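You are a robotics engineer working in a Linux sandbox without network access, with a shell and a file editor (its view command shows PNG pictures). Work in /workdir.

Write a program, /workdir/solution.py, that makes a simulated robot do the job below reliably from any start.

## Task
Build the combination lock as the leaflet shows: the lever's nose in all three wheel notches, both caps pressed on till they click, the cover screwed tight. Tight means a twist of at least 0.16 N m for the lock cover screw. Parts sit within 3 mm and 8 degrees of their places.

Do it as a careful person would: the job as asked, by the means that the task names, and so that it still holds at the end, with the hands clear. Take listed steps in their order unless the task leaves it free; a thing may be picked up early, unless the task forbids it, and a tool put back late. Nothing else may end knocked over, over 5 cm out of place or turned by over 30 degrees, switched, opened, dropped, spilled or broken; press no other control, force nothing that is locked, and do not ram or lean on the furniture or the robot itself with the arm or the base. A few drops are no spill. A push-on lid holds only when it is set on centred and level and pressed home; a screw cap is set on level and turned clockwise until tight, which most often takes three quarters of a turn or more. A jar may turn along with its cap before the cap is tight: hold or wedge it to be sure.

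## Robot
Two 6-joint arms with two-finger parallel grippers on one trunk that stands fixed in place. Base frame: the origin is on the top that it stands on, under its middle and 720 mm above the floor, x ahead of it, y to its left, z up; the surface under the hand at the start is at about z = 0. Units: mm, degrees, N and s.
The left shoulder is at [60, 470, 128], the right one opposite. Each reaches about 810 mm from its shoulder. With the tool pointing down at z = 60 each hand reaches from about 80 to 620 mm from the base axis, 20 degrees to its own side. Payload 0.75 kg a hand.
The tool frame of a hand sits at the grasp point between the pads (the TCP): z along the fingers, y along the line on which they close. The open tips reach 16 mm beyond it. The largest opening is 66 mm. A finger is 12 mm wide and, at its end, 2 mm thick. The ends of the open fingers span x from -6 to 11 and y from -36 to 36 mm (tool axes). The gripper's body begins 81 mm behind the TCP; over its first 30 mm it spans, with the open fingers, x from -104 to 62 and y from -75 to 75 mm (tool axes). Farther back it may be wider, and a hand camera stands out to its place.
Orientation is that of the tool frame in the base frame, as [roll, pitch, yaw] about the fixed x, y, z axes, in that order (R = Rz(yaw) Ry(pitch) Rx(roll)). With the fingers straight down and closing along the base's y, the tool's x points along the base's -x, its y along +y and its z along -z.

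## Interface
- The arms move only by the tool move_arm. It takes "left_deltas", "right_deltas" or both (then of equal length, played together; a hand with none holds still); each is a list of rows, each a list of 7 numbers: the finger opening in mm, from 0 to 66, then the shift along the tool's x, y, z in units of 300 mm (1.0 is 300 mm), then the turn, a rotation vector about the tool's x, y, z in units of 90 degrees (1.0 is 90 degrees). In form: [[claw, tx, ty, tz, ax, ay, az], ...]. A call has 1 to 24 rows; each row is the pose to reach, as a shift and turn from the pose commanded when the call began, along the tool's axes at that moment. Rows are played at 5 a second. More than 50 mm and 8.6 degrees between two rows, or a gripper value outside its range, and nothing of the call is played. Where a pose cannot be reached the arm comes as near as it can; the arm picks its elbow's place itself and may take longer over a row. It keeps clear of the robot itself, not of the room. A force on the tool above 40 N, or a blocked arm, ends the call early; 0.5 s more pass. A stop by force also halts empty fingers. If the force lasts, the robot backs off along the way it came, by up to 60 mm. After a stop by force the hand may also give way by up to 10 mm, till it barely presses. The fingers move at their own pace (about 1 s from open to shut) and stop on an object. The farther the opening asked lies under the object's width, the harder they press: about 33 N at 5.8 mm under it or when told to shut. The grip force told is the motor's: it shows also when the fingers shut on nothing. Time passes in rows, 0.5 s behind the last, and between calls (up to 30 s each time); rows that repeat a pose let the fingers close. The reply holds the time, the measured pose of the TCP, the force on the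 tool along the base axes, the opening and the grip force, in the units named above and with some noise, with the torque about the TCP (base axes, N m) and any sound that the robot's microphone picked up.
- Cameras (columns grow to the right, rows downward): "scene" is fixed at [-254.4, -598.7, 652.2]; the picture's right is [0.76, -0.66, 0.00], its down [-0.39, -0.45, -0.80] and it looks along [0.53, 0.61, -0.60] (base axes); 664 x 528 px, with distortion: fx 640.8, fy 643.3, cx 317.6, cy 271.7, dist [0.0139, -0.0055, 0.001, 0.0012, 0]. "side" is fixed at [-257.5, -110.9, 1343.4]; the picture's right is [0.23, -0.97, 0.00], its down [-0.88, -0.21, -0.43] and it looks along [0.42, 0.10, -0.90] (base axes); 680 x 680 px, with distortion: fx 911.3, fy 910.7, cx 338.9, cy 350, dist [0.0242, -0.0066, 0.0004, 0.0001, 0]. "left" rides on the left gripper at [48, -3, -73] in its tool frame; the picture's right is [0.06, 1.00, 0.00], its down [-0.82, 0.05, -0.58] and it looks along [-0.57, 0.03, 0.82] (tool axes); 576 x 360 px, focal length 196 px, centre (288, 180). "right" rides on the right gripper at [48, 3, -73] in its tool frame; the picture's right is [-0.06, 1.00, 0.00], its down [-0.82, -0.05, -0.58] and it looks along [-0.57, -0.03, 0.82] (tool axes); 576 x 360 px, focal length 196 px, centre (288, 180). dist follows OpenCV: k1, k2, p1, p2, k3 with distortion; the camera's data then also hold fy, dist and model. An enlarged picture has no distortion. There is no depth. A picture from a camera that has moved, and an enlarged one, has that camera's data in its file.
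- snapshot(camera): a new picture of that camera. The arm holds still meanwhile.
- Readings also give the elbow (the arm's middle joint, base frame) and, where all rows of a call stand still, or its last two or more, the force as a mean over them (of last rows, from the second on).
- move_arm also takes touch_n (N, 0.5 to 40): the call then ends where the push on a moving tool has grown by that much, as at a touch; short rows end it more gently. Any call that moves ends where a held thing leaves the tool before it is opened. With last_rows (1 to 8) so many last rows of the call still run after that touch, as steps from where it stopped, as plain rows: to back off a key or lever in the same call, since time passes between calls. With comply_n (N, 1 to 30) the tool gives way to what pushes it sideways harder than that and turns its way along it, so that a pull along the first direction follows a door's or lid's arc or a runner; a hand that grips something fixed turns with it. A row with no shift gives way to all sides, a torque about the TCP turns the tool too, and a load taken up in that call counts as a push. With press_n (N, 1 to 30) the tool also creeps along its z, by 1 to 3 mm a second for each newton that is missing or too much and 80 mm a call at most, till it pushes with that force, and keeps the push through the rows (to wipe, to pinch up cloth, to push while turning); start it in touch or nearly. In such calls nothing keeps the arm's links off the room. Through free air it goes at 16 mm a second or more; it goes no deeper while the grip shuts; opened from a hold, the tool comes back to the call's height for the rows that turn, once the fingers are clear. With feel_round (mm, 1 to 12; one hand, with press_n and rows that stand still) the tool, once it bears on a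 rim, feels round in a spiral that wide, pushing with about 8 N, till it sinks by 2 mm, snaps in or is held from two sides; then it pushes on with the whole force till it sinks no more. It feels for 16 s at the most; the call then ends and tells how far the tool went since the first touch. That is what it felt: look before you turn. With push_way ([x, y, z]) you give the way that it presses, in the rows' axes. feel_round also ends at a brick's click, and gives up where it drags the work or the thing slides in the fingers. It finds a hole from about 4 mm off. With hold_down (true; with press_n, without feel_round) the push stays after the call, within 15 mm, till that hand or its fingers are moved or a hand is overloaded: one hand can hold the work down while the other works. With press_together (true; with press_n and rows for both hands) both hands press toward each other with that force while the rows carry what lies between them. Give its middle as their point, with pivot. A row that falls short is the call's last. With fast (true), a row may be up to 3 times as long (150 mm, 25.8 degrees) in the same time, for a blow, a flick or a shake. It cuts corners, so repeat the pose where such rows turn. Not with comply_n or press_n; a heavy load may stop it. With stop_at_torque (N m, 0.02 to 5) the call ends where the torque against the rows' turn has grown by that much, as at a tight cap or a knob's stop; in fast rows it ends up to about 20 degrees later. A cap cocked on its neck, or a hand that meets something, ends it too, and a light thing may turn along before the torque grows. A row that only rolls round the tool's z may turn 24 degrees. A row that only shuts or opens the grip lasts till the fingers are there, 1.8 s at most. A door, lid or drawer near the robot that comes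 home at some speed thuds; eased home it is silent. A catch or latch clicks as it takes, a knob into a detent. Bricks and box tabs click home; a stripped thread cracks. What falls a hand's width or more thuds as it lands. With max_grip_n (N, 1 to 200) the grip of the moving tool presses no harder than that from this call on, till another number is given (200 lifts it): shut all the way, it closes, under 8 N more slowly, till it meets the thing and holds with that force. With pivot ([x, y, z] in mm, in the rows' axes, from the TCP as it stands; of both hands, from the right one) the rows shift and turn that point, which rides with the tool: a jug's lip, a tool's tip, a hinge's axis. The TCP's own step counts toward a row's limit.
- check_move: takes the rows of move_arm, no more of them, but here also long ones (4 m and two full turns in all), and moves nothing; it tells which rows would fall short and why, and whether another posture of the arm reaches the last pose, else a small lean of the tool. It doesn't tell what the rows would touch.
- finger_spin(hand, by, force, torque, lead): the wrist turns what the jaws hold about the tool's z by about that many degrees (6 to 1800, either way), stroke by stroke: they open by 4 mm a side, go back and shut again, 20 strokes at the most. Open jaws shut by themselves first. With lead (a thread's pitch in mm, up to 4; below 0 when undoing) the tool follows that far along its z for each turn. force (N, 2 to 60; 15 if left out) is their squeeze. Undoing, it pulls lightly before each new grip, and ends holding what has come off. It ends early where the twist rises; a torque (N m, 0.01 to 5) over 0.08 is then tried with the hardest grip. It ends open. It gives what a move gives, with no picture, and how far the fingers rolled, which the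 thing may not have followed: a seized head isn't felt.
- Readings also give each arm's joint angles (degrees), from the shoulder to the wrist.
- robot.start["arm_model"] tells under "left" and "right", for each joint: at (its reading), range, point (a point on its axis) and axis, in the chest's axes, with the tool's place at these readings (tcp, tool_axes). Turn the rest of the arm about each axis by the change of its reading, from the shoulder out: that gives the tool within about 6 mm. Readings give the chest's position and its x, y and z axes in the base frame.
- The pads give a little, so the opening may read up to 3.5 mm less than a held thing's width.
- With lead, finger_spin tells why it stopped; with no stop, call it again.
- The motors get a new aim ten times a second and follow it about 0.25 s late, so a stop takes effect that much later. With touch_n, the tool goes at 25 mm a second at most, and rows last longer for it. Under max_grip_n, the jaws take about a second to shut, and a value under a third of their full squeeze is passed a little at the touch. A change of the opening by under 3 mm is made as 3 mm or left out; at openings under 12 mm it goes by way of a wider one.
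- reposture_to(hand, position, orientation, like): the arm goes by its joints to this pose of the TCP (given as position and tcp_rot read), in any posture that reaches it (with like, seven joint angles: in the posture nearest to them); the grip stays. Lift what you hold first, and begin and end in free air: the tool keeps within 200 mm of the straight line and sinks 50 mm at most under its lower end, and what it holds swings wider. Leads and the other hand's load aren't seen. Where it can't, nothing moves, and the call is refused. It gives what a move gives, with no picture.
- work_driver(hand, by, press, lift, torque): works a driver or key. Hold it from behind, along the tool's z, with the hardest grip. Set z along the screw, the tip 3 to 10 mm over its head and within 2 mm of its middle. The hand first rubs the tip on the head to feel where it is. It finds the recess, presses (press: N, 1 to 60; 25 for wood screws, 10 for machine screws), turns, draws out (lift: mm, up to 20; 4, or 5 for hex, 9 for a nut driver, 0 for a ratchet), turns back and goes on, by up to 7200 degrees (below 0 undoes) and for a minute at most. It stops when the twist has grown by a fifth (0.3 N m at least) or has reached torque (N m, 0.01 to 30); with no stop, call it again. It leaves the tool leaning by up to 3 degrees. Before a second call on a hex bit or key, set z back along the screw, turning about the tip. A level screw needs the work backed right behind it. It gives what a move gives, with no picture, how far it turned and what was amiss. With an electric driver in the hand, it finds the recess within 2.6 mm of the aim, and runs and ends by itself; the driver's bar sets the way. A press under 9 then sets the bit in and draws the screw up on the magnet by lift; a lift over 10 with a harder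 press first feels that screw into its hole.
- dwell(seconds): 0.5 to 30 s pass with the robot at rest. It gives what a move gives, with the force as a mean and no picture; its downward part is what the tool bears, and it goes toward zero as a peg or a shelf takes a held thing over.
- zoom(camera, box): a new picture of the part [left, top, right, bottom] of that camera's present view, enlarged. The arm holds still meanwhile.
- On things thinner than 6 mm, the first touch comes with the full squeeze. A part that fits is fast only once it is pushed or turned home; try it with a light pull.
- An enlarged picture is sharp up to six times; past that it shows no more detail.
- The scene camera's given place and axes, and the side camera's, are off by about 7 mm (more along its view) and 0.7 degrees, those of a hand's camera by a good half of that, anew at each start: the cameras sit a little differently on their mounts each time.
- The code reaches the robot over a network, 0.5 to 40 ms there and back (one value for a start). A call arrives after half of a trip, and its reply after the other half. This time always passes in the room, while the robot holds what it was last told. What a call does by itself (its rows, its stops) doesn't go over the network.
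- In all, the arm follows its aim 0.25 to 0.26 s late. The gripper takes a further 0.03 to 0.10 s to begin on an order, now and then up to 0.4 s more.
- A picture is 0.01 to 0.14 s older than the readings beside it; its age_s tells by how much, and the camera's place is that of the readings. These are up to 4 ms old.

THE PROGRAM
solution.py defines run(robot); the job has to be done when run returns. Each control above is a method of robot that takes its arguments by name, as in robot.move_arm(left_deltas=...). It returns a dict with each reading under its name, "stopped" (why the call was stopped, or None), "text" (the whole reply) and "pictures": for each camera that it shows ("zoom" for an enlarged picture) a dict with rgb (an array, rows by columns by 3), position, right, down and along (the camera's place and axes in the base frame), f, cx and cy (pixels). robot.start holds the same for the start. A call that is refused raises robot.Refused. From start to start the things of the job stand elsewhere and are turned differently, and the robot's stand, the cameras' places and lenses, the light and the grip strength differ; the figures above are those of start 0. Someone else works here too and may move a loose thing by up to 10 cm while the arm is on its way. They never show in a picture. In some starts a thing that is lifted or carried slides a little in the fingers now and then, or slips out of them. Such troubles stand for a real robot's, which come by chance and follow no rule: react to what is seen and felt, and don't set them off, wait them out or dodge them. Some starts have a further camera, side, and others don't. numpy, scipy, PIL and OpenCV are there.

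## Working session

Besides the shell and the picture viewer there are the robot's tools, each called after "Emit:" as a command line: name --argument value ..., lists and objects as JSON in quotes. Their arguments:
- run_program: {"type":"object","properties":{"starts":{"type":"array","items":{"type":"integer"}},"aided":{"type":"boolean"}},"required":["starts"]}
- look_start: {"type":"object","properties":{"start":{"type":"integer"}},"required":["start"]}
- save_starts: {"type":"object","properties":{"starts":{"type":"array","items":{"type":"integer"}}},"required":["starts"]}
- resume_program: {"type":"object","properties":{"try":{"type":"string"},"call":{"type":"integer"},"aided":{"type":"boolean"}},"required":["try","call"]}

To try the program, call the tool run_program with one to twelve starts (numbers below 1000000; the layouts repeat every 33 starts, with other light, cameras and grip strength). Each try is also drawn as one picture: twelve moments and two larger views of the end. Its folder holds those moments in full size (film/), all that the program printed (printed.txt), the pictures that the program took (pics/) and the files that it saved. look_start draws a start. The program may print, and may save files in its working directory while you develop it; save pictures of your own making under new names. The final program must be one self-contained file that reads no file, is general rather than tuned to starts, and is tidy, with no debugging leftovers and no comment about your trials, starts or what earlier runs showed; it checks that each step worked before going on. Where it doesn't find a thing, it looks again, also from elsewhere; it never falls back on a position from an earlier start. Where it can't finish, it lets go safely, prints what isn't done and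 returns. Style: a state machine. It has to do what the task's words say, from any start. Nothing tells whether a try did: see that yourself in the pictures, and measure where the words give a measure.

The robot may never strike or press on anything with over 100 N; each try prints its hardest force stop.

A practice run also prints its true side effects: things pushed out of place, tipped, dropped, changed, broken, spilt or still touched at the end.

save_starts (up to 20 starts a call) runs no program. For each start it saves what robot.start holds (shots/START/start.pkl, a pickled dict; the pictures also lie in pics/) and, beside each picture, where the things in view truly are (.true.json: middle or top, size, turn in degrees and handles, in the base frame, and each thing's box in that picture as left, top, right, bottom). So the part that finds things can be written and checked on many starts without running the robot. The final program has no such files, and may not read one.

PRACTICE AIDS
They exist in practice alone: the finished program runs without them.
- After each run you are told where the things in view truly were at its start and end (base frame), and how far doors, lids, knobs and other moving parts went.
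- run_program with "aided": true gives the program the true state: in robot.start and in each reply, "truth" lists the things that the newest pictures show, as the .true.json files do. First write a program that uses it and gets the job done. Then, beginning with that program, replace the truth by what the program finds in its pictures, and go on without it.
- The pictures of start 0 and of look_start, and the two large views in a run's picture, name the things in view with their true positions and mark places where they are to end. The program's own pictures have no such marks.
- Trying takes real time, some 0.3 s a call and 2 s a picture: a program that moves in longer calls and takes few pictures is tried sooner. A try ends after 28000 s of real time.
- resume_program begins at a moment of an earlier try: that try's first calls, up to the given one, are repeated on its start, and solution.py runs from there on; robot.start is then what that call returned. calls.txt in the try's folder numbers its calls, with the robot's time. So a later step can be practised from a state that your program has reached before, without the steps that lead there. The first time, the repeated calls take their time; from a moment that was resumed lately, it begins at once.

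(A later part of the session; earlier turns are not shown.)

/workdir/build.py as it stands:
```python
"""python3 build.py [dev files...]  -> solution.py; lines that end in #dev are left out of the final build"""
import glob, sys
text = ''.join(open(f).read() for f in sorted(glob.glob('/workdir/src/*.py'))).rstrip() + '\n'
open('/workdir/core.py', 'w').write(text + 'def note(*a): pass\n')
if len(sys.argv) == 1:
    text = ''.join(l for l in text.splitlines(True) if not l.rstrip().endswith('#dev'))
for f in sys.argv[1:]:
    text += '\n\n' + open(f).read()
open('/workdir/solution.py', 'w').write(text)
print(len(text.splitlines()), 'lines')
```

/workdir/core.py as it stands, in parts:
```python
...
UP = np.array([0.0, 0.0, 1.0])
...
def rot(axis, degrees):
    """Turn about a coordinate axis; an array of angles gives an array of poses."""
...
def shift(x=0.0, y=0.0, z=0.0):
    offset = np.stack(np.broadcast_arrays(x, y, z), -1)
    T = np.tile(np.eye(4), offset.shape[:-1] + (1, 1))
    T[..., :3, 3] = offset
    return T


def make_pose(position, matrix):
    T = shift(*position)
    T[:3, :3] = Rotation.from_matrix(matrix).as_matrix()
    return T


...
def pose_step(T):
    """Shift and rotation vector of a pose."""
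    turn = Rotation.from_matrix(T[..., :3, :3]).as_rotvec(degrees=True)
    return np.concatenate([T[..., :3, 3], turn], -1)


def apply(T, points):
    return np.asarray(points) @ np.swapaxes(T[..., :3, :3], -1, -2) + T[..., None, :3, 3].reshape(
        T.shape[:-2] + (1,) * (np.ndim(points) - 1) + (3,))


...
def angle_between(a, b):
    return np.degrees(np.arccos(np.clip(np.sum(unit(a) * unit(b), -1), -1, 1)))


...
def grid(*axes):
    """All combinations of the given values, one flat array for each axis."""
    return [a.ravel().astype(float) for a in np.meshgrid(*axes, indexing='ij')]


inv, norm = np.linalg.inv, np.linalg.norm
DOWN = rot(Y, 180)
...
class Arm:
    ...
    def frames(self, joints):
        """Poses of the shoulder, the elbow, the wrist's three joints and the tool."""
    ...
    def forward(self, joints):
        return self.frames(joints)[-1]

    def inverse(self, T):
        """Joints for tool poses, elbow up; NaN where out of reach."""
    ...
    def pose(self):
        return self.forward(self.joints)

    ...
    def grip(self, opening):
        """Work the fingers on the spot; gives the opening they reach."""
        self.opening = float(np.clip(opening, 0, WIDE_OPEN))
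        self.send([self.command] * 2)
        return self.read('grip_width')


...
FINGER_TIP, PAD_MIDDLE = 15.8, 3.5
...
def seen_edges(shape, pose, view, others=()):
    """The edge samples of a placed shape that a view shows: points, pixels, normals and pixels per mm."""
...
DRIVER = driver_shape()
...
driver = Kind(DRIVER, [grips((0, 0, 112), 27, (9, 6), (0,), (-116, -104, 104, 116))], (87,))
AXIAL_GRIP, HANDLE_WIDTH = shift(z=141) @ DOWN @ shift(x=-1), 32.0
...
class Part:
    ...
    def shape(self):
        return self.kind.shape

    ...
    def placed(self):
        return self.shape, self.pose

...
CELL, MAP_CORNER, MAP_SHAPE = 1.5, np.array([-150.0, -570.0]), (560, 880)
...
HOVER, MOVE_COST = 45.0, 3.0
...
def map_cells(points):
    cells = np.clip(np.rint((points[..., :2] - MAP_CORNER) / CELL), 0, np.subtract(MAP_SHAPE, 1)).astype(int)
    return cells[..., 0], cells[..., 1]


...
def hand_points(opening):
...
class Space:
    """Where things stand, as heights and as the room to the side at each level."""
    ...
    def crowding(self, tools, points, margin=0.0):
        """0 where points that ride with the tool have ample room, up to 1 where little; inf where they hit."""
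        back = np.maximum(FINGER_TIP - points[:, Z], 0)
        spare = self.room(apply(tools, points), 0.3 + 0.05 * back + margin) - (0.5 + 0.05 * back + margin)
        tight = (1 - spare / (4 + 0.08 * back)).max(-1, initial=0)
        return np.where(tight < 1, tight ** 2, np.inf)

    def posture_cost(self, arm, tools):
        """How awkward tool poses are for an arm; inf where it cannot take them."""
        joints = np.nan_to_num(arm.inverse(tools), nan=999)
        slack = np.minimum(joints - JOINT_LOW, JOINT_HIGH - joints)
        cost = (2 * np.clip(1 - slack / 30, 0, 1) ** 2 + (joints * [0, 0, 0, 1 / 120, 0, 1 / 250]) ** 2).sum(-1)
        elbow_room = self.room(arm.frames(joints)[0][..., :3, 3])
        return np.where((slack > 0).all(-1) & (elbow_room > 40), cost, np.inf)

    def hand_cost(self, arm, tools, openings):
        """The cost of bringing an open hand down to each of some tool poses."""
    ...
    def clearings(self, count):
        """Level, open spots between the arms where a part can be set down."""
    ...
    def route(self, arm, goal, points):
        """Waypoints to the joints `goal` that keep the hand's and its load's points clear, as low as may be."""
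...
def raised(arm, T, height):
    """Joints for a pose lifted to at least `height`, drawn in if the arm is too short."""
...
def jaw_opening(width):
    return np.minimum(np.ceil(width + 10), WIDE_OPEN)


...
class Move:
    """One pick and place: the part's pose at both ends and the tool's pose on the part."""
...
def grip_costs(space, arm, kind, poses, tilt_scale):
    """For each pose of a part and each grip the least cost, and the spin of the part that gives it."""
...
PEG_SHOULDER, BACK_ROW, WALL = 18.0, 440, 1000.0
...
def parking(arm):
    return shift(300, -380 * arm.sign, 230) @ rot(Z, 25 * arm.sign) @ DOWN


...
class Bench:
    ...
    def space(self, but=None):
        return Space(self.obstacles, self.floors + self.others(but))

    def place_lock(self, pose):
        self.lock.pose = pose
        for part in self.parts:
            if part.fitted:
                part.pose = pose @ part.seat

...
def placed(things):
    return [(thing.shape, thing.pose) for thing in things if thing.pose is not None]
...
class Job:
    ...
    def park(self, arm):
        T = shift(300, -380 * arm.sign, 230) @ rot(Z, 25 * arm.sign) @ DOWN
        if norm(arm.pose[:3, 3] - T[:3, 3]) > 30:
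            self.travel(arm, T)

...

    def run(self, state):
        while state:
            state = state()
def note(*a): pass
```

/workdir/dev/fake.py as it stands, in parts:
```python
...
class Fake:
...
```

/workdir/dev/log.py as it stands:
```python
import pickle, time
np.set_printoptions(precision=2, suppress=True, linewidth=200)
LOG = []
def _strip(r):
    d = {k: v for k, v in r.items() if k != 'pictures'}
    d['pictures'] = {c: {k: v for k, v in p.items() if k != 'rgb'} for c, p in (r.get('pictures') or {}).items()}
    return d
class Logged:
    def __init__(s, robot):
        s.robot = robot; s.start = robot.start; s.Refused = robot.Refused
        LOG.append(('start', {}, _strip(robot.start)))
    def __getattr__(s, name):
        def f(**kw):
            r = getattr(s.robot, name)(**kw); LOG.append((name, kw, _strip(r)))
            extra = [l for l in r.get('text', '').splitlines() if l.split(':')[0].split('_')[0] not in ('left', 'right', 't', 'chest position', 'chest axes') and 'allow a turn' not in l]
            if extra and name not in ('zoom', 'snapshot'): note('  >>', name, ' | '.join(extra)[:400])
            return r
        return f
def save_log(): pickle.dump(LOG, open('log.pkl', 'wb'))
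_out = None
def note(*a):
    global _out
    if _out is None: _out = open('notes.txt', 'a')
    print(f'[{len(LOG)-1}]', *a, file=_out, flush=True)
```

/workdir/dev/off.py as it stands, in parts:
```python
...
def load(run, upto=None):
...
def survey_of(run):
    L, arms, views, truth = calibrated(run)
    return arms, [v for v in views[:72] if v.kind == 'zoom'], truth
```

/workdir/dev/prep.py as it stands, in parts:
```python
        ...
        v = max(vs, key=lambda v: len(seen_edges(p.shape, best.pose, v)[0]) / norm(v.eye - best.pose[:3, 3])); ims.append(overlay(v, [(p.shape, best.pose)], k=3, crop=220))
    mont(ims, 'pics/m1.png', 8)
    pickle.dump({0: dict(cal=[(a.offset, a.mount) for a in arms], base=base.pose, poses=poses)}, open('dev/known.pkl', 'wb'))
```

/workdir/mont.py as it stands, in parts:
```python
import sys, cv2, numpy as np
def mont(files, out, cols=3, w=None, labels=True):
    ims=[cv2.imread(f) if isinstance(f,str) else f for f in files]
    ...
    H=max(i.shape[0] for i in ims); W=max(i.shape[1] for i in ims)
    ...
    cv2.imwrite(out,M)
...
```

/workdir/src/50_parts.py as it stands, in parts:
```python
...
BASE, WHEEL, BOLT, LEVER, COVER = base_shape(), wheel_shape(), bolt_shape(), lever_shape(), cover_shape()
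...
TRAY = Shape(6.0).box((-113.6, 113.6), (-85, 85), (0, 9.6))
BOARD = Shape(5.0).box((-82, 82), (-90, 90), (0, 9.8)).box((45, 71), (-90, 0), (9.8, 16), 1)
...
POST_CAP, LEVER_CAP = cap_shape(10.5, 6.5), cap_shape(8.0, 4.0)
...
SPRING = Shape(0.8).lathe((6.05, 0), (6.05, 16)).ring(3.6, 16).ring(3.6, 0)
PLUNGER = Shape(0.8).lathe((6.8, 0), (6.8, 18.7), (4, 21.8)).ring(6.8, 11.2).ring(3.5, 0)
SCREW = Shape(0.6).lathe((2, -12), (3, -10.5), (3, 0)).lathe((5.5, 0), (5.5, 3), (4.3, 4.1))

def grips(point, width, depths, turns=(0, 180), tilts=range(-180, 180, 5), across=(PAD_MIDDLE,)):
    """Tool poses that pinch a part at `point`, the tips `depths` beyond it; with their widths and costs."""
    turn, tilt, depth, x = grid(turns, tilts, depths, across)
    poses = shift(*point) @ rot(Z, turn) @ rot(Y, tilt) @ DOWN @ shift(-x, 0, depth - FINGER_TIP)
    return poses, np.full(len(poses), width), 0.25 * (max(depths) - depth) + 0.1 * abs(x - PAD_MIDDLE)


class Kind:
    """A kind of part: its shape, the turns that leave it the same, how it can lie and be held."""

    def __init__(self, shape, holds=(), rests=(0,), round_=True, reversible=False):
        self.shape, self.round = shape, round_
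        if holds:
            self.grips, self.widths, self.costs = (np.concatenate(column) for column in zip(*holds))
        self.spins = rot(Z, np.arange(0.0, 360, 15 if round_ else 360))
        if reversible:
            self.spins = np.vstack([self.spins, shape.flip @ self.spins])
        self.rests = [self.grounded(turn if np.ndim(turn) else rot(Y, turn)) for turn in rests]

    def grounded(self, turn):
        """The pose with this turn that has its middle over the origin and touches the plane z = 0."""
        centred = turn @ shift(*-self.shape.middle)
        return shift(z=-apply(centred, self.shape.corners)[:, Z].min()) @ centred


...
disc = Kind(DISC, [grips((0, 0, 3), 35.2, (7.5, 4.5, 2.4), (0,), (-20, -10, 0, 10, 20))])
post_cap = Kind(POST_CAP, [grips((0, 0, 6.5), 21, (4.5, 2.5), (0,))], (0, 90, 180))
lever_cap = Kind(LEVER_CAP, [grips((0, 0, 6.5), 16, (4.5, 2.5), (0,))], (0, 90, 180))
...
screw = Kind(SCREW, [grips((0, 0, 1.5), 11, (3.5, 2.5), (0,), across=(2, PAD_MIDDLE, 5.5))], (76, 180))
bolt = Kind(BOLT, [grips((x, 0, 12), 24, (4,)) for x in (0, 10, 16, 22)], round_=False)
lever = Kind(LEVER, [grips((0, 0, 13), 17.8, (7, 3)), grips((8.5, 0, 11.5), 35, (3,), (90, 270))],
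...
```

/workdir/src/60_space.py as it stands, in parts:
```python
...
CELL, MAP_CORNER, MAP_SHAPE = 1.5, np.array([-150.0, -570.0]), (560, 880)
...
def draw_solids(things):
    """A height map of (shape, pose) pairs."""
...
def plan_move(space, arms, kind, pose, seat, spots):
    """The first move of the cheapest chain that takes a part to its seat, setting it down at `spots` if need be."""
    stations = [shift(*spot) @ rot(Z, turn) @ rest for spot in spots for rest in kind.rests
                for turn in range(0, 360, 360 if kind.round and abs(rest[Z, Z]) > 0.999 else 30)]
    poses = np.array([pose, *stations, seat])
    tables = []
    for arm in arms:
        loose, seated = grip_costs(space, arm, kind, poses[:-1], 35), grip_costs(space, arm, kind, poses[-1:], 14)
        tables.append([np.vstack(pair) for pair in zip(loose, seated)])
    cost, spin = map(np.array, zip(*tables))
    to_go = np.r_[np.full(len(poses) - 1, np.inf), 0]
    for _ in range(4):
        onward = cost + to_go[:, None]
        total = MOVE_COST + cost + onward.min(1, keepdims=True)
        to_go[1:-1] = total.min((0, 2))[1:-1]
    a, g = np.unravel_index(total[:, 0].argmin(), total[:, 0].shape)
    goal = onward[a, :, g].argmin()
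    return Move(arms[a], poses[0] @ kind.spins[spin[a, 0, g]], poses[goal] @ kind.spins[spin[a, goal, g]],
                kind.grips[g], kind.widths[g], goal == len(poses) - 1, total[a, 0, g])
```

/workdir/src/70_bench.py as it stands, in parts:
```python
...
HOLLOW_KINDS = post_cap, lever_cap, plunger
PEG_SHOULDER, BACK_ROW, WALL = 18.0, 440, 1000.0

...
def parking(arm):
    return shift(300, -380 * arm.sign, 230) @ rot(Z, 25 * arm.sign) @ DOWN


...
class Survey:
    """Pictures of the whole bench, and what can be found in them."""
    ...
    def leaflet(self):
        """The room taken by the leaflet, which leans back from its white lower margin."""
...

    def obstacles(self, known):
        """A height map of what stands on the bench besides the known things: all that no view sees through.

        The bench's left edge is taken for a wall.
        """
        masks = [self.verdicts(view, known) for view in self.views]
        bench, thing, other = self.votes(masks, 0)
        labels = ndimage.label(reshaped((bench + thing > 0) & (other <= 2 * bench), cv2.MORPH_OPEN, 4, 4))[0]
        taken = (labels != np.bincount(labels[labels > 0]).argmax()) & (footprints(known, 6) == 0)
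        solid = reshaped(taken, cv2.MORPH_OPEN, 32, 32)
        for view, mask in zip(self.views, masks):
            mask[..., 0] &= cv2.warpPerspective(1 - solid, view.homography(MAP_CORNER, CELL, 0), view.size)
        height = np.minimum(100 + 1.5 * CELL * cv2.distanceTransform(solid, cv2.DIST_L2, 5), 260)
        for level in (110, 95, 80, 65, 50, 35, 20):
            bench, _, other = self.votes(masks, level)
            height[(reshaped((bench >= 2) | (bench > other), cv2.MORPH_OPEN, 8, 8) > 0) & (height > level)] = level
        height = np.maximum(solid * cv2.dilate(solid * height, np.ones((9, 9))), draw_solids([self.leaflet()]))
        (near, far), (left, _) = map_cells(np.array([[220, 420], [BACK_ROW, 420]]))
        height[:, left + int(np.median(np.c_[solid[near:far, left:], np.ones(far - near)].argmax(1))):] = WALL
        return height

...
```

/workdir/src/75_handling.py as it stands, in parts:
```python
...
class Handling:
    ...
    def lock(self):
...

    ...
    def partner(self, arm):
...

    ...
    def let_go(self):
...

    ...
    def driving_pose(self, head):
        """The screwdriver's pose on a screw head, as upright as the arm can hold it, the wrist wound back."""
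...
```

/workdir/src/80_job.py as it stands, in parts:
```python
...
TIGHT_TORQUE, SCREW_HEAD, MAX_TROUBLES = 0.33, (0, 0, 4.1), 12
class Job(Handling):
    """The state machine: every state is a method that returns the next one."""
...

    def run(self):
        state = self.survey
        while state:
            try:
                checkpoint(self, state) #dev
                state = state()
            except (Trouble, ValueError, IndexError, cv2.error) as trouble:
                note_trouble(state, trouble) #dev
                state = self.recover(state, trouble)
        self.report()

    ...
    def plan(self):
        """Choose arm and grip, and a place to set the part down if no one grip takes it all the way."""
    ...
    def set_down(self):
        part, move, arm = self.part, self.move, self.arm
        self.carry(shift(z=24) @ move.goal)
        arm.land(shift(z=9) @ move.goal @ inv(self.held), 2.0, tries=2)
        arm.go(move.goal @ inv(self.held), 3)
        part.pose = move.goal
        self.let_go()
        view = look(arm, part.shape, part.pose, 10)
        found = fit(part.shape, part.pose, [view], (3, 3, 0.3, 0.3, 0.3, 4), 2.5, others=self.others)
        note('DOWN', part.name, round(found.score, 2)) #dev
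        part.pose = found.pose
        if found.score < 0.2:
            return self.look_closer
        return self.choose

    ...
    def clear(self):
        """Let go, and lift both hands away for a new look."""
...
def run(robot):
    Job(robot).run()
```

```bash
cd /workdir && ./py /tmp/e1.py && cat > dev/h.py <<'EOF'
import os, io, traceback, gzip
_fit = fit; _ov = [0]; _T0 = time.time(); _OFF = [0]; QUIET = [False]
def _name(shape): return next((k for k, v in globals().items() if v is shape and k.isupper()), '?')
def fit(shape, pose, views, spread, reach, axes=np.eye(4), others=(), slack=0.3):
    f = _fit(shape, pose, views, spread, reach, axes, others, slack)
    if len(views) <= 2 and _name(shape) != '?' and sys._getframe(1).f_code.co_name != 'refine':
        fr = make_pose(apply(pose, shape.middle), axes[:3, :3]); _ov[0] += 1
        note('  fit', _ov[0], _name(shape), pose_step(inv(fr) @ f.pose @ inv(pose) @ fr), 'score %.2f n %d' % (f.score, f.seen))
        v = views[0]; im = np.clip(v.rgb[..., ::-1] * min(2., 110 / np.median(v.rgb)), 0, 255).astype('uint8').copy()
        P, px, n, sc = seen_edges(shape, f.pose, v, others)
        for p in px: cv2.circle(im, tuple((p * 16).astype(int)), 10, (0, 255, 0), -1, cv2.LINE_AA, 4)
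        cv2.putText(im, f'{_ov[0]} {_name(shape)} {f.score:.2f}', (4, 18), 0, .6, (0, 255, 255), 2); cv2.imwrite(f'ov{_ov[0]:03d}.jpg', im, [cv2.IMWRITE_JPEG_QUALITY, 80])
    return f
class _P(pickle.Pickler):
    def persistent_id(s, o):
        if isinstance(o, (Kind, Shape)) or (isinstance(o, type) and o.__name__ in ('Job', 'Bench', 'Part', 'Move', 'Arm', 'Link')):
            return next(k for k, v in globals().items() if v is o)
        if isinstance(o, (Logged, Space)): return 'None'
class _U(pickle.Unpickler):
    def persistent_load(s, k): return globals().get(k)
def checkpoint(job, state):
    n = len(LOG) - 1 + _OFF[0]
    note('==', state.__name__, job.part.name if job.part else '', 'call', n, 't', job.link.reading.get('t'), 'real %.0f cpu %.0f' % (time.time() - _T0, time.process_time()))
    if state.__name__ in ('plan', 'enter', 'inspect', 'run_down', 'hand_over', 'aim_driver', 'hand_back', 'clear', 'put_back'):
        keep = job.link.reading; job.link.reading = _strip(keep)
        with gzip.open(f'state_{n}.pkl', 'wb', 1) as f: _P(f).dump((job, state.__name__, n))
        job.link.reading = keep
    if state.__name__ == 'plan': save_log()
    if os.path.exists('/workdir/STOP'): save_log(); raise SystemExit
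def note_trouble(state, trouble):
    note('TROUBLE', state.__name__, repr(trouble))
    if not isinstance(trouble, Trouble): note(traceback.format_exc())
def load_job(path):
    with gzip.open('/workdir/runs/' + path) as f: return _U(f).load()
def run(robot):
    try:
        if RESUME:
            job, name, n = load_job(RESUME); _OFF[0] = n; job.link.robot = Logged(robot)
            if 'left_position' in robot.start: job.link.reading = robot.start
            job.space = job.bench.space(job.part); job.run(getattr(job, FIRST or name))
        else:
            job = Job(Logged(robot)); job.run(job.survey)
    finally:
        save_log()
import sys
RESUME = FIRST = None
EOF
cat > /tmp/e1.py <<'EOF'
from dev.ed import sub, cut
sub('src/80_job.py',("    def run(self):\n        state = self.survey\n","    def run(self, state):\n"),("    Job(robot).run()","    job = Job(robot)\n    job.run(job.survey)"))
sub('build.py',("'def note(*a): pass\\n'","'def note(*a): pass\\ncheckpoint = note_trouble = note\\n'"))
EOF
./py /tmp/e1.py; cat > dev/plan.py <<'EOF'
"""offline: plan and route every move of every layout on the detected maps (perfect arms)"""
from dev.off import *
from dev.fake import Fake
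import core
runs=RUNS[int(sys.argv[1])::2] if sys.argv[1] in '01' else sys.argv[1:]
for run in runs:
    out,H,_=pickle.load(open(f'/tmp/det_{run}.pkl','rb')); job=Job(Fake(0)); B=job.bench; B.obstacles=H; t0=time.time(); line=[]
    for p in [B.lock,B.board,B.tray,B.driver]+B.parts: p.pose=out[p.name]
    job.driver_home=B.driver.pose
    def goto(arm,T,load=None):
        pts=hand_points(arm.opening) if load is None else np.vstack([hand_points(job.move.width),load])
        path=job.space.route(arm,T,pts,HIGH_WAYS if load is None else LOW_WAYS); arm.aim=path[-1]
    job.park=lambda arm: norm(arm.forward(arm.aim)[:3,3]-parking(arm)[:3,3])>30 and goto(arm,parking(arm))
    for a in job.arms: a.aim=a.inverse(parking(a))
    def one(p):
        job.part=p; job.tries.clear(); s=''
        while True:
            job.plan(); m=job.move; a=m.arm; s+=f'{a.side[0]}{m.cost:.0f}'; a.opening=jaw_opening(m.width); held=inv(m.grip); job.held=held
            stage[0]='to pick'; goto(a,shift(z=HOVER+14)@m.start@m.grip); a.aim=raised(a,m.start@m.grip,(m.start@m.grip)[2,3]+HOVER)
            up=p.entry-p.drop+26 if m.final and p.kind is not driver else 14 if m.final and job.slack_screws else 24
            stage[0]='carry'; goto(a,shift(z=up)@m.goal@m.grip,apply(held,p.shape.skin)); p.pose=m.goal
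            if m.final: return s
    stage=['']
    for p in B.parts+[B.driver]:
        try:
            s=one(p)
            if p.kind is driver:
                m=job.move; giver=m.arm; t=job.partner(giver); G=rot(Z,np.array([90,270]))@AXIAL_GRIP; g=G[np.nanargmin(abs(t.inverse(m.goal@G)[:,5]))]
                job.space=B.space(); stage[0]='taker'; goto(t,shift(z=14)@m.goal@g@shift(z=-100)); t.aim=t.inverse(m.goal@g)
                giver.aim=giver.inverse(m.goal@m.grip@shift(z=-100)); stage[0]='giver off'; job.park(giver); job.space=B.space(p)
                job.move=Move(t,m.goal,m.goal,g,32.); job.held=inv(g)
                for sc in job.slack_screws:
                    stage[0]='drive '+sc.name; P=job.driving_pose(apply(sc.pose,SCREW_HEAD)); s+=f' lean{angle_between(P[:3,2],UP):.0f}'
                    goto(t,shift(z=24)@P@g,apply(job.held,DRIVER.skin)); t.aim=t.inverse(shift(z=16)@P@rot(Z,-60)@g)
                T=t.forward(t.aim); t.aim=raised(t,T,T[2,3]+20); stage[0]='back'; goto(t,shift(z=14)@m.goal@g,apply(job.held,DRIVER.skin))
                job.space=B.space(); stage[0]='cross'; goto(giver,shift(z=14)@m.goal@m.grip@shift(z=-70))
            if p.kind is driver or len(s)>3 and (len(s)>4 or int(s[1:])>7) or any(int(x)>12 for x in __import__('re').findall(r'\d+',s)): line.append(f'{p.name[:3]}{p.name[-1]} {s}')
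        except Trouble as e:
            line.append(f'{p.name}: !!{stage[0]} {e}')
        if p.kind is not driver: p.fitted=True; B.place_lock(B.lock.pose)
    print(run[9:],'%.0fs'%(time.time()-t0),'lock',B.lock.pose[:2,3].round(),' | '.join(line),flush=True)
EOF
python3 build.py dev/log.py dev/h.py; sleep 120; cat /tmp/d0.txt /tmp/d1.txt | grep -v 'start\(2\|5\|10\|14\|16\|18\|4\|6\|12\|15\|17\|21\|1\|7\) '; pgrep -f det.py | wc -l
```

```text
2107 lines
start0 35s scr2#0/12 s35>26
start3 37s covr#0/1 s55>55 | scr2#0/12 s39>34
start8 37s bolt#1/2 s62>18 !!d10a11t13 | sprg#2/12 s38>36 | scr1#0/12 s38>35 | scr2#8/12 s36>35 !!d319a82t84
start11 23s 
start19 43s levr#1/12 s45>36 | scr2#0/12 s33>36
start9 63s levr#0/12 s48>43 | scr1#0/12 s31>24 | scr2#0/12 s30>24
start13 32s scr2#0/12 s37>35
start20 26s 
1
```

```bash
cd /workdir && sleep 20; grep start22 /tmp/d*.txt; timeout 500 ./py -W ignore dev/plan.py 008_start0 026_start16 2>&1 | tail -20
```

```text
/tmp/d0.txt:start22 29s bolt#0/1 s59 !!d10a16t15 | levr#1/2 s63>17 !!d8a23t22 | scr2#0/12 s36>29
Traceback (most recent call last):
  File "/workdir/dev/plan.py", line 37, in <module>
    if p.kind is driver or len(s)>3 and (len(s)>4 or int(s[1:])>7) or any(int(x)>12 for x in __import__('re').findall(r'\d+',s)): line.append(f'{p.name[:3]}{p.name[-1]} {s}')
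                                                     ~~~^^^^^^^
ValueError: invalid literal for int() with base 10: '8r5'
```

```bash
cd /workdir && sed -i 's/ or len(s)>3 and (len(s)>4 or int(s\[1:\])>7) or any(int(x)>12 / or any(int(x)>(11 if len(s)>3 else 7) /' dev/plan.py && timeout 500 ./py -W ignore dev/plan.py 008_start0 026_start16 2>&1 | tail -20
```

```text
0 14s lock [277.  72.] sprg r8 | scr1 r9 | scr2 r13r10 | scrr r11 lean0 lean0
16 13s lock [280. 270.] levp l19l11 | scr1 l12l8 | screw 2: !!carry no grip leads the screw 2 to its place | scrr l15r10 lean0 lean0
```

```bash
cd /workdir && (./py -W ignore dev/plan.py 0 > /tmp/p0.txt 2>&1 & ./py -W ignore dev/plan.py 1 > /tmp/p1.txt 2>&1; wait); cat /tmp/p0.txt /tmp/p1.txt
```

```text
2 16s lock [269.  74.] scr1 r13r9 | scr2 r13r10 | scrr r11 lean0 lean0
5 12s lock [278.  68.] spacer 3: !!carry the spacer 3 is not to be seen | sprg r9 | scr1 r9 | screw 2: !!carry no grip leads the screw 2 to its place | scrr r11 lean1 lean0
10 13s lock [276.  71.] scr1 r13r9 | scr2 r11 | scrr r11 lean0 lean0
14 11s lock [274.  72.] scr1 l9 | screw 2: !!carry no grip leads the screw 2 to its place | scrr r12 lean0 lean0
16 14s lock [280. 270.] levp l19l11 | scr1 l12l8 | screw 2: !!carry no grip leads the screw 2 to its place | scrr l15r10 lean0 lean0
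18 11s lock [273.  73.] scr1 r9 | scr2 r13r10 | scrr r14 lean0 lean0
0 15s lock [277.  72.] sprg r8 | scr1 r9 | scr2 r13r10 | scrr r11 lean0 lean0
3 22s lock [274.  75.] sprg r18l13l3 | scr1 r13r9 | scr2 l22r13r10 | scrr r11 lean0 lean0
8 12s lock [224.  72.] sprg r13r3 | screw 1: !!carry no grip leads the screw 1 to its place | screw 2: !!carry no grip leads the screw 2 to its place | scrr r11 lean0 lean0
11 9s lock [272.  74.] scr1 r14 | scr2 l9 | scrr r11 lean0 lean0
19 16s lock [282.  76.] plur r12l3 | screw 1: !!carry no grip leads the screw 1 to its place | scr2 r13r10 | scrr r11 lean0 lean0
22 13s lock [279.  73.] scr1 r12r9 | scr2 l11 | screwdriver: !!carry no grip leads the screwdriver to its place
4 14s lock [284.  67.] scr1 l13r9 | scr2 r13 | scrr r11 lean1 lean0
6 13s lock [278.  71.] scr1 r12r9 | scr2 l10 | scrr r11 lean1 lean0
12 14s lock [277. 123.] screw 1: !!carry no grip leads the screw 1 to its place | screw 2: !!carry no grip leads the screw 2 to its place | scrr r11 lean0 lean0
15 13s lock [280.  67.] scr1 r9 | scr2 l11 | scrr r11 lean1 lean0
17 12s lock [272.  71.] sprg r8 | scr1 r12 | screw 2: !!carry no grip leads the screw 2 to its place | scrr r11 lean0 lean0
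21 13s lock [278.  73.] scr1 r13r9 | scr2 r9 | scrr r15r11 lean0 lean0
1 14s lock [276.  73.] posp r15l12 | scr1 r9 | scr2 r13r10 | scrr r16r11 lean0 lean0
7 17s lock [276. 172.] scr1 l12r9 | scr2 r12l9 | scrr r12 lean0 lean0
9 11s lock [283.  71.] brass wheel: !!to pick there is no clear way | spacer 1: !!to pick there is no clear way | steel wheel: !!to pick there is no clear way | spacer 2: !!to pick there is no clear way | copper wheel: !!to pick there is no clear way | spacer 3: !!to pick there is no clear way | drive disc: !!to pick there is no clear way | levr r12r4 | plunger: !!to pick there is no clear way | cover: !!to pick there is no clear way | screw 1: !!to pick no grip leads the screw 1 to its place | scr2 r10 | screwdriver: !!taker there is no clear way
13 11s lock [277.  69.] brass wheel: !!to pick there is no clear way | bolt: !!carry there is no clear way | lever: !!carry there is no clear way | lever cap: !!carry there is no clear way | plunger: !!carry there is no clear way | screw 1: !!carry there is no clear way | screw 2: !!carry there is no clear way | screwdriver: !!carry there is no clear way
20 19s lock [282.  73.] posp r24r15r12l3 | scr1 l13r9 | scr2 r13r10 | scrr r11 lean1 lean0
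```

```bash
cd /workdir && cat > /tmp/q1.py <<'EOF'
from dev.off import *
from dev.fake import Fake
ims=[]
for run,name in [a.split(':') for a in sys.argv[1:]]:
    name=name.replace('_',' ')
    out,H,_=pickle.load(open(f'/tmp/det_{run}.pkl','rb')); job=Job(Fake(0)); B=job.bench; B.obstacles=H
    for p in [B.lock,B.board,B.tray,B.driver]+B.parts: p.pose=out[p.name]
    for p in B.parts+[B.driver]:
        if p.name==name: break
        p.fitted=True
    B.place_lock(B.lock.pose); S=B.space(p); goal=B.lock.pose@p.target if p.seat is not None else shift(300, 0, 210) @ rot(Z, 90) @ rot(Y, 60) @ shift(z=-120)
    spots=S.clearings(4,placed([B.tray]))
    print(run,name,p.middle,'pick',[grip_costs(S,a,p.kind,p.pose[None],35)[0].min().round(1) for a in job.arms],'seat',[grip_costs(S,a,p.kind,goal[None],14)[0].min().round(1) for a in job.arms],np.round(spots).tolist())
    im=cv2.applyColorMap(np.clip(S.height*1.2+30*(S.height>0),0,255).astype('uint8'),cv2.COLORMAP_JET); i,j=map_cells(p.middle); cv2.circle(im,(int(j),int(i)),5,(255,255,255),-1)
    ims.append(cv2.resize(im[::-1,::-1],None,fx=.66,fy=.66,interpolation=cv2.INTER_NEAREST))
mont(ims,'pics/m1.png',3)
EOF
./py -W ignore /tmp/q1.py 026_start14:screw_2 026_start16:screw_2 008_start8:screw_1 008_start19:screw_1 026_start12:screw_1 026_start17:screw_2 008_start22:screwdriver 008_start9:brass_wheel 008_start13:bolt
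```

```text
026_start14 screw 2 [458.54 -21.65   4.04] pick [np.float64(inf), np.float64(inf)] seat [np.float64(0.0), np.float64(2.5)] [[130.0, 10.0, 0.0], [130.0, -40.0, 0.0], [130.0, 60.0, 0.0], [90.0, 90.0, 0.0]]
026_start16 screw 2 [ 305.28 -113.74    3.99] pick [np.float64(inf), np.float64(inf)] seat [np.float64(0.0), np.float64(inf)] [[130.0, 10.0, 0.0], [130.0, -40.0, 0.0], [130.0, 60.0, 0.0], [90.0, 90.0, 0.0]]
008_start8 screw 1 [334.98 -86.66   4.21] pick [np.float64(inf), np.float64(inf)] seat [np.float64(0.1), np.float64(0.1)] [[110.0, 20.0, 0.0], [100.0, 70.0, 0.0], [110.0, -30.0, 0.0], [100.0, -80.0, 0.0]]
008_start19 screw 1 [330.61 -58.67   8.74] pick [np.float64(inf), np.float64(0.7)] seat [np.float64(0.1), np.float64(0.1)] [[130.0, 10.0, 0.0], [130.0, -40.0, 0.0], [130.0, 60.0, 0.0], [90.0, 90.0, 0.0]]
026_start12 screw 1 [ 327.82 -245.09    4.9 ] pick [np.float64(inf), np.float64(inf)] seat [np.float64(0.0), np.float64(0.3)] [[130.0, 10.0, 0.0], [130.0, -40.0, 0.0], [130.0, 60.0, 0.0], [90.0, 90.0, 0.0]]
026_start17 screw 2 [ 221.99 -284.75    4.37] pick [np.float64(inf), np.float64(inf)] seat [np.float64(0.0), np.float64(2.5)] [[130.0, 10.0, 0.0], [130.0, -40.0, 0.0], [130.0, 60.0, 0.0], [90.0, 90.0, 0.0]]
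008_start22 screwdriver [ 433.62 -189.8    14.02] pick [np.float64(inf), np.float64(inf)] seat [np.float64(inf), np.float64(7.4)] [[130.0, 10.0, 0.0], [130.0, -40.0, 0.0], [130.0, 60.0, 0.0], [90.0, 90.0, 0.0]]
008_start9 brass wheel [384.54 346.53  20.77] pick [np.float64(0.0), np.float64(inf)] seat [np.float64(0.1), np.float64(0.6)] [[120.0, 20.0, 0.0], [120.0, -30.0, 0.0], [130.0, 70.0, 0.0], [160.0, -60.0, 0.0]]
008_start13 bolt [ 128.52 -233.77   18.75] pick [np.float64(2.6), np.float64(0.0)] seat [np.float64(inf), np.float64(1.1)] [[130.0, 60.0, 0.0], [90.0, 90.0, 0.0], [140.0, -80.0, 0.0], [140.0, 110.0, 0.0]]
```

View /workdir/pics/m1.png

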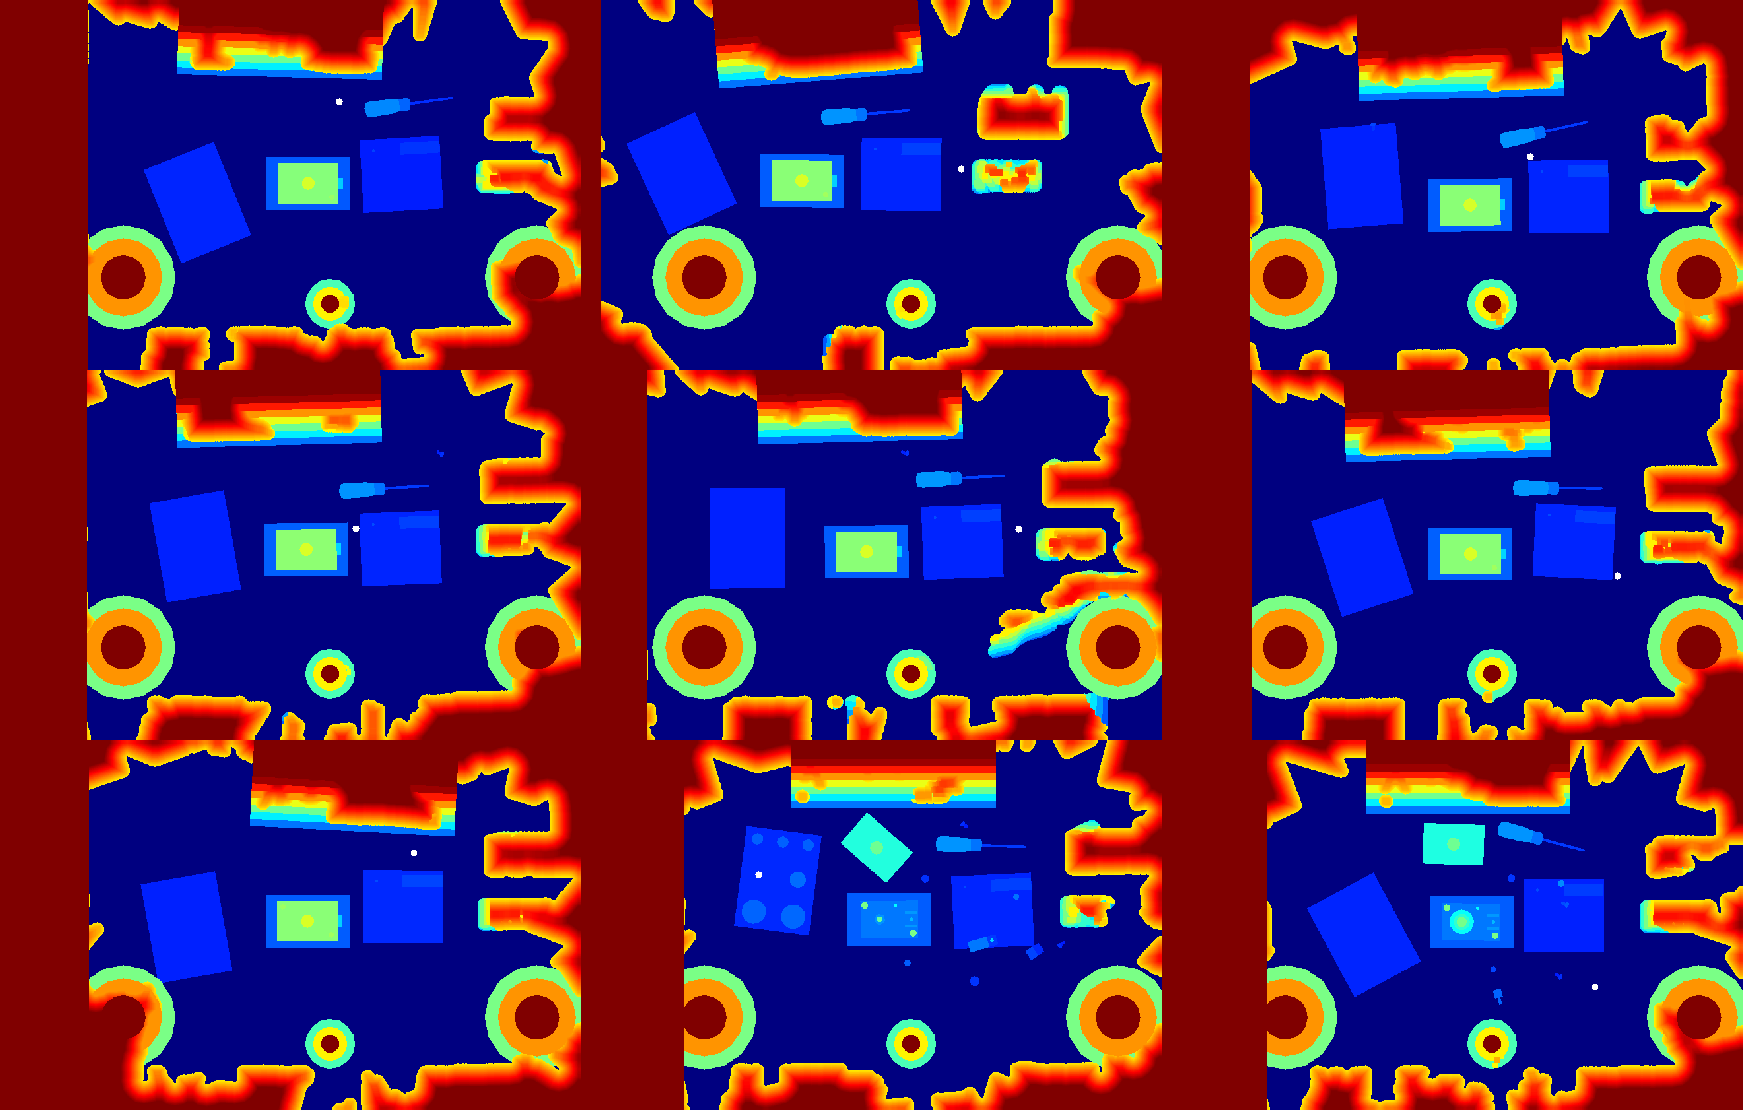

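```bash
cd /workdir
cat > /tmp/q2.py <<'EOF'
from dev.off import *
from dev.fake import Fake
for run in RUNS:
    out,H,_=pickle.load(open(f'/tmp/det_{run}.pkl','rb')); job=Job(Fake(0)); a=job.arms[0]; S=Space(H,[]); T=parking(a)
    wall=MAP_CORNER[1]+CELL*(H[250]==WALL).argmax()
    print(run[9:],wall,a.inverse(T).round(),a.frames(a.inverse(T))[0][:3,3].round(),S.posture_cost(a,T[None]),S.crowding(T[None],hand_points(66.),4),end=' | ') if run in('008_start9','008_start13','008_start0') else print(run[9:],wall,end=' | ')
EOF
./py -W ignore /tmp/q2.py
```

```text
2 553.5 | 4 544.5 | 5 547.5 | 6 550.5 | 10 546.0 | 12 601.5 | 14 550.5 | 15 544.5 | 16 706.5 | 17 547.5 | 18 550.5 | 21 552.0 | 0 531.0 [ 21. -19. 110.   0.  90.  -4.] [ 19. 485. 431.] [0.] [0.] | 1 546.0 | 3 553.5 | 7 529.5 | 8 550.5 | 9 516.0 [ 21. -19. 110.   0.  90.  -4.] [ 19. 485. 431.] [inf] [0.] | 11 552.0 | 13 513.0 [ 21. -19. 110.   0.  90.  -4.] [ 19. 485. 431.] [inf] [0.] | 19 553.5 | 20 534.0 | 22 549.0 | 
```

```bash
cd /workdir && cat > /tmp/e1.py <<'EOF'
from dev.ed import sub, cut
f='src/50_parts.py'
cut(f,"def grips(","class Kind:",'''def grips(point, width, depths, turns=(0, 180), tilts=range(-180, 180, 5), across=(PAD_MIDDLE,), skews=(0,)):
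    """Tool poses that pinch a part at `point`, the tips `depths` beyond it; with their widths and costs."""
    turn, tilt, skew, depth, x = grid(turns, tilts, skews, depths, across)
    poses = shift(*point) @ rot(Z, turn) @ rot(Y, tilt) @ DOWN @ rot(Z, skew) @ shift(-x, 0, depth - FINGER_TIP)
    costs = 0.25 * (max(depths) - depth) + 0.1 * abs(x - PAD_MIDDLE) + 2 * (skew != 0)
    return poses, np.full(len(poses), width), costs


def cap_grips(shape):
    """Grips across a round part, and from end to end for moving it while it lies."""
    length, middle = 2 * shape.middle[Z], shape.middle + (0, 0, 0.4)
    depths = np.linspace(0.33 * length, 2, 2 + (length > 15)) + (length > 15) * np.array([0.5, 0, 0])[:2 + (length > 15)]
    return [grips(middle, shape.breadth, depths, (0,)), grips(shape.middle, length, (3,), (0,), (-90, 90), skews=(90,))]


''')
cut(f,"def cap_grips(shape):","class Kind:",'''def round_grips(shape, height, depths):
    """Grips across a small round part, and from end to end for moving it while it lies."""
    return [grips((0, 0, height), shape.breadth, depths, (0,)),
            grips(shape.middle, 2 * shape.middle[Z], (3,), (0,), (-90, 90), skews=(90,))]


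''')
cut(f,"post_cap = Kind(","bolt = Kind(",'''post_cap = Kind(POST_CAP, round_grips(POST_CAP, 6.5, (4.5, 2.5)), (0, 90, 180))
lever_cap = Kind(LEVER_CAP, round_grips(LEVER_CAP, 6.5, (4.5, 2.5)), (0, 90, 180))
spring = Kind(SPRING, round_grips(SPRING, 9, (6.5, 4, 2)), (0, 90), reversible=True)
plunger = Kind(PLUNGER, round_grips(PLUNGER, 11, (7, 4, 2)), (0, 90, 180))
screw = Kind(SCREW, [grips((0, 0, 1.5), 11, (3.5, 2.5), (0,), across=(2, PAD_MIDDLE, 5.5)),
                     grips((0, 0, 1), 11.5, (3,), (0,), (-76, 76), skews=(-25, 25)),
                     grips((0, 0, -4), 15.5, (2.4,), (0,), (-76, 76), skews=(-65, 65, 90)),
                     grips((0, 0, -6), 6, (1.5,), (0,), (-135, -125, 125, 135, 180))], (76, 180))
''')
sub('src/70_bench.py',("shift(300, -380 * arm.sign, 230)","shift(380, -370 * arm.sign, 230)"),
("        height = np.minimum(100 + 1.5 * CELL * cv2.distanceTransform(solid, cv2.DIST_L2, 5), 260)\n        for level in (110, 95, 80, 65, 50, 35, 20):",
"        height = np.full(MAP_SHAPE, TALLEST, np.float32)\n        for level in (90, 75, 62, 50, 35, 20):"),
("        height = np.maximum(solid * cv2.dilate(solid * height, np.ones((9, 9))), draw_solids([self.leaflet()]))\n",
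"        leaflet = draw_solids([self.leaflet()])\n        height = np.where(leaflet > 0, leaflet, solid * cv2.dilate(solid * height, np.ones((9, 9))))\n"),
("BACK_ROW, WALL = 18.0, 440,","BACK_ROW, TALLEST, WALL = 18.0, 440, 104.0,"))
sub('src/60_space.py',("stations = [shift(*spot) @","stations = [shift(*spot + 1.5 * UP) @"))
sub('src/80_job.py',("        part.pose = move.goal\n        self.let_go()","        part.pose = move.goal if move.final else shift(z=-1.5) @ move.goal\n        self.let_go()"))
EOF
./py /tmp/e1.py && python3 build.py dev/log.py dev/h.py && cat > /tmp/o1.py <<'EOF'
from dev.off import *
for run in RUNS[int(sys.argv[1])::2]:
    arms,views,truth=survey_of(run); S=Survey(views); out,H,_=pickle.load(open(f'/tmp/det_{run}.pkl','rb'))
    H=S.obstacles([(s,out[k]) for s,k in ((BASE,'lock base'),(BOARD,'board'),(TRAY,'tray'),(DRIVER,'screwdriver'),(COVER,'cover'))])
    pickle.dump((out,H,_),open(f'/tmp/det_{run}.pkl','wb'))
EOF
(./py -W ignore /tmp/o1.py 0 & ./py -W ignore /tmp/o1.py 1; wait); (./py -W ignore dev/plan.py 0 > /tmp/p0.txt 2>&1 & ./py -W ignore dev/plan.py 1 > /tmp/p1.txt 2>&1; wait); cat /tmp/p0.txt /tmp/p1.txt | sed 's/ lean. lean.//; s/lock \[[^]]*\]//'
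```

```text
2118 lines
2 22s  scr1 r12r9 | scr2 r12r9 | scrr r11
5 14s  spacer 3: !!carry the spacer 3 is not to be seen | sprg r9 | scr1 r9 | screw 2: !!carry no grip leads the screw 2 to its place | scrr r11
10 16s  scr1 r12r9 | scr2 r11 | scrr r11
14 12s  scr1 l9 | screw 2: !!carry no grip leads the screw 2 to its place | scrr r12
16 17s  levp l18r11l3 | scr1 l12l8 | screw 2: !!carry no grip leads the screw 2 to its place | scrr l15r10
18 12s  scr1 r9 | scr2 r13r9 | scrr r14
0 15s  sprg r8 | scr1 r9 | scr2 r12r9 | scrr r11
3 25s  sprg r17l12l3 | scr1 r12r9 | scr2 l21r13r9 | scrr r11
8 16s  sprg r13r3 | scr1 r16r9 | screw 2: !!carry no grip leads the screw 2 to its place | scrr r11
11 9s  scr1 r14 | scr2 l9 | scrr r11
19 17s  plur r12l3 | screw 1: !!carry no grip leads the screw 1 to its place | scr2 r12r9 | scrr r11
22 15s  scr1 r12r9 | scr2 l11 | screwdriver: !!carry no grip leads the screwdriver to its place
4 26s  scr1 l12r9 | scr2 r12r9 | scrr r11
6 16s  scr1 r12r9 | scr2 l10 | scrr r11
12 20s  scr1 r16r9 | screw 2: !!carry no grip leads the screw 2 to its place | scrr r11
15 13s  scr1 r9 | scr2 l11 | scrr r11
17 16s  sprg r8 | scr1 r12 | scr2 r19r9 | scrr r11
21 14s  scr1 r12r9 | scr2 r9 | scrr r15r11
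1 15s  posp r15r11l3 | scr1 r9 | scr2 r12r9 | scrr r16r11
7 18s  scr1 l12r8 | scr2 r12l9 | scrr r12
9 14s  levr r12r4 | scr1 r20r9 | scr2 r10 | scrr r11
13 17s  scr1 r12r9 | scr2 r12r9 | scrr r19r11
20 19s  posp r21l12l3 | scr1 l13r9 | scr2 r13r9 | scrr r11Traceback (most recent call last):
  File "/tmp/o1.py", line 3, in <module>
    arms,views,truth=survey_of(run); S=Survey(views); out,H,_=pickle.load(open(f'/tmp/det_{run}.pkl','rb'))
                     ~~~~~~~~~^^^^^
  File "/workdir/dev/off.py", line 109, in survey_of
    L, arms, views, truth = calibrated(run)
                            ~~~~~~~~~~^^^^^
  File "/workdir/dev/off.py", line 27, in calibrated
    L, arms, views, truth = load(run); f = f'/workdir/runs/{run}/cal.pkl'
                            ~~~~^^^^^
  File "/workdir/dev/off.py", line 9, in load
    R = _R(); R.start = L[0][2]; link = Link(R); arms = [Arm(link, 'left'), Arm(link, 'right')]
                                                         ~~~^^^^^^^^^^^^^^
  File "/workdir/core.py", line 138, in __init__
    self.frame = np.array(np.shape(picture['rgb'])[1::-1])
                                   ~~~~~~~^^^^^^^
KeyError: 'rgb'
Traceback (most recent call last):
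  File "/tmp/o1.py", line 3, in <module>
    arms,views,truth=survey_of(run); S=Survey(views); out,H,_=pickle.load(open(f'/tmp/det_{run}.pkl','rb'))
                     ~~~~~~~~~^^^^^
  File "/workdir/dev/off.py", line 109, in survey_of
    L, arms, views, truth = calibrated(run)
                            ~~~~~~~~~~^^^^^
  File "/workdir/dev/off.py", line 27, in calibrated
    L, arms, views, truth = load(run); f = f'/workdir/runs/{run}/cal.pkl'
                            ~~~~^^^^^
  File "/workdir/dev/off.py", line 9, in load
    R = _R(); R.start = L[0][2]; link = Link(R); arms = [Arm(link, 'left'), Arm(link, 'right')]
                                                         ~~~^^^^^^^^^^^^^^
  File "/workdir/core.py", line 138, in __init__
    self.frame = np.array(np.shape(picture['rgb'])[1::-1])
                                   ~~~~~~~^^^^^^^
KeyError: 'rgb'
```

```bash
cd /workdir && sed -i "s/    R = _R(); R.start = L\[0\]\[2\]; link/    for c in ('left', 'right'): L[0][2]['pictures'].setdefault(c, {})['rgb'] = np.zeros((360, 576, 3), 'uint8')\n    R = _R(); R.start = L[0][2]; link/" dev/off.py && (./py -W ignore /tmp/o1.py 0 & ./py -W ignore /tmp/o1.py 1; wait); cat > /tmp/q3.py <<'EOF'
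from dev.off import *
from dev.fake import Fake
for run,name in [a.split(':') for a in sys.argv[1:]]:
    name=name.replace('_',' ')
    out,H,_=pickle.load(open(f'/tmp/det_{run}.pkl','rb')); job=Job(Fake(0)); B=job.bench; B.obstacles=H
    for p in [B.lock,B.board,B.tray,B.driver]+B.parts: p.pose=out[p.name]
    for p in B.parts+[B.driver]:
        if p.name==name: break
        p.fitted=True
    B.place_lock(B.lock.pose); S=B.space(p); k=p.kind
    T=((p.pose@k.spins)[:,None]@k.grips).reshape(-1,4,4); W=np.tile(k.widths,len(k.spins)); ok=(angle_between(T[:,:3,2],-UP)<58)&(abs(T[:,2,1])<.14); T,W=T[ok],W[ok]
    cr=np.array([S.crowding(t[None],hand_points(jaw_opening(w)))[0] for t,w in zip(T,W)])
    print(run,name,p.middle,p.pose[:3,2],'n',len(T),'free',np.isfinite(cr).sum(),'reach',[(int(np.isfinite(S.posture_cost(a,T)).sum()),int(np.isfinite(S.posture_cost(a,shift(z=60)@T)+S.posture_cost(a,T)).sum()),int(np.isfinite(S.hand_cost(a,T,jaw_opening(W))).sum())) for a in job.arms], 'widths free',set(W[np.isfinite(cr)].tolist()))
EOF
./py -W ignore /tmp/q3.py 026_start14:screw_2 026_start16:screw_2 008_start19:screw_1 026_start12:screw_2 008_start22:screwdriver
```

```text
026_start14 screw 2 [458.54 -21.65   4.04] [-0.02 -0.97  0.24] n 308 free 144 reach [(108, 98, 28), (157, 142, 57)] widths free {11.5, 11.0, 15.5}
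026_start16 screw 2 [ 305.28 -113.74    3.99] [0.94 0.26 0.24] n 308 free 0 reach [(10, 10, 0), (296, 284, 0)] widths free set()
008_start19 screw 1 [330.61 -58.67   8.74] [ 0.  0. -1.] n 3432 free 15 reach [(1602, 1321, 0), (2742, 2702, 15)] widths free {11.0, 6.0}
026_start12 screw 2 [501.85  14.45   4.87] [-0.22 -0.94  0.24] n 308 free 30 reach [(96, 78, 0), (102, 94, 1)] widths free {11.5, 11.0, 15.5}
008_start22 screwdriver [ 433.62 -189.8    14.02] [0.01 1.   0.05] n 8 free 3 reach [(0, 0, 0), (8, 8, 3)] widths free {27}
```

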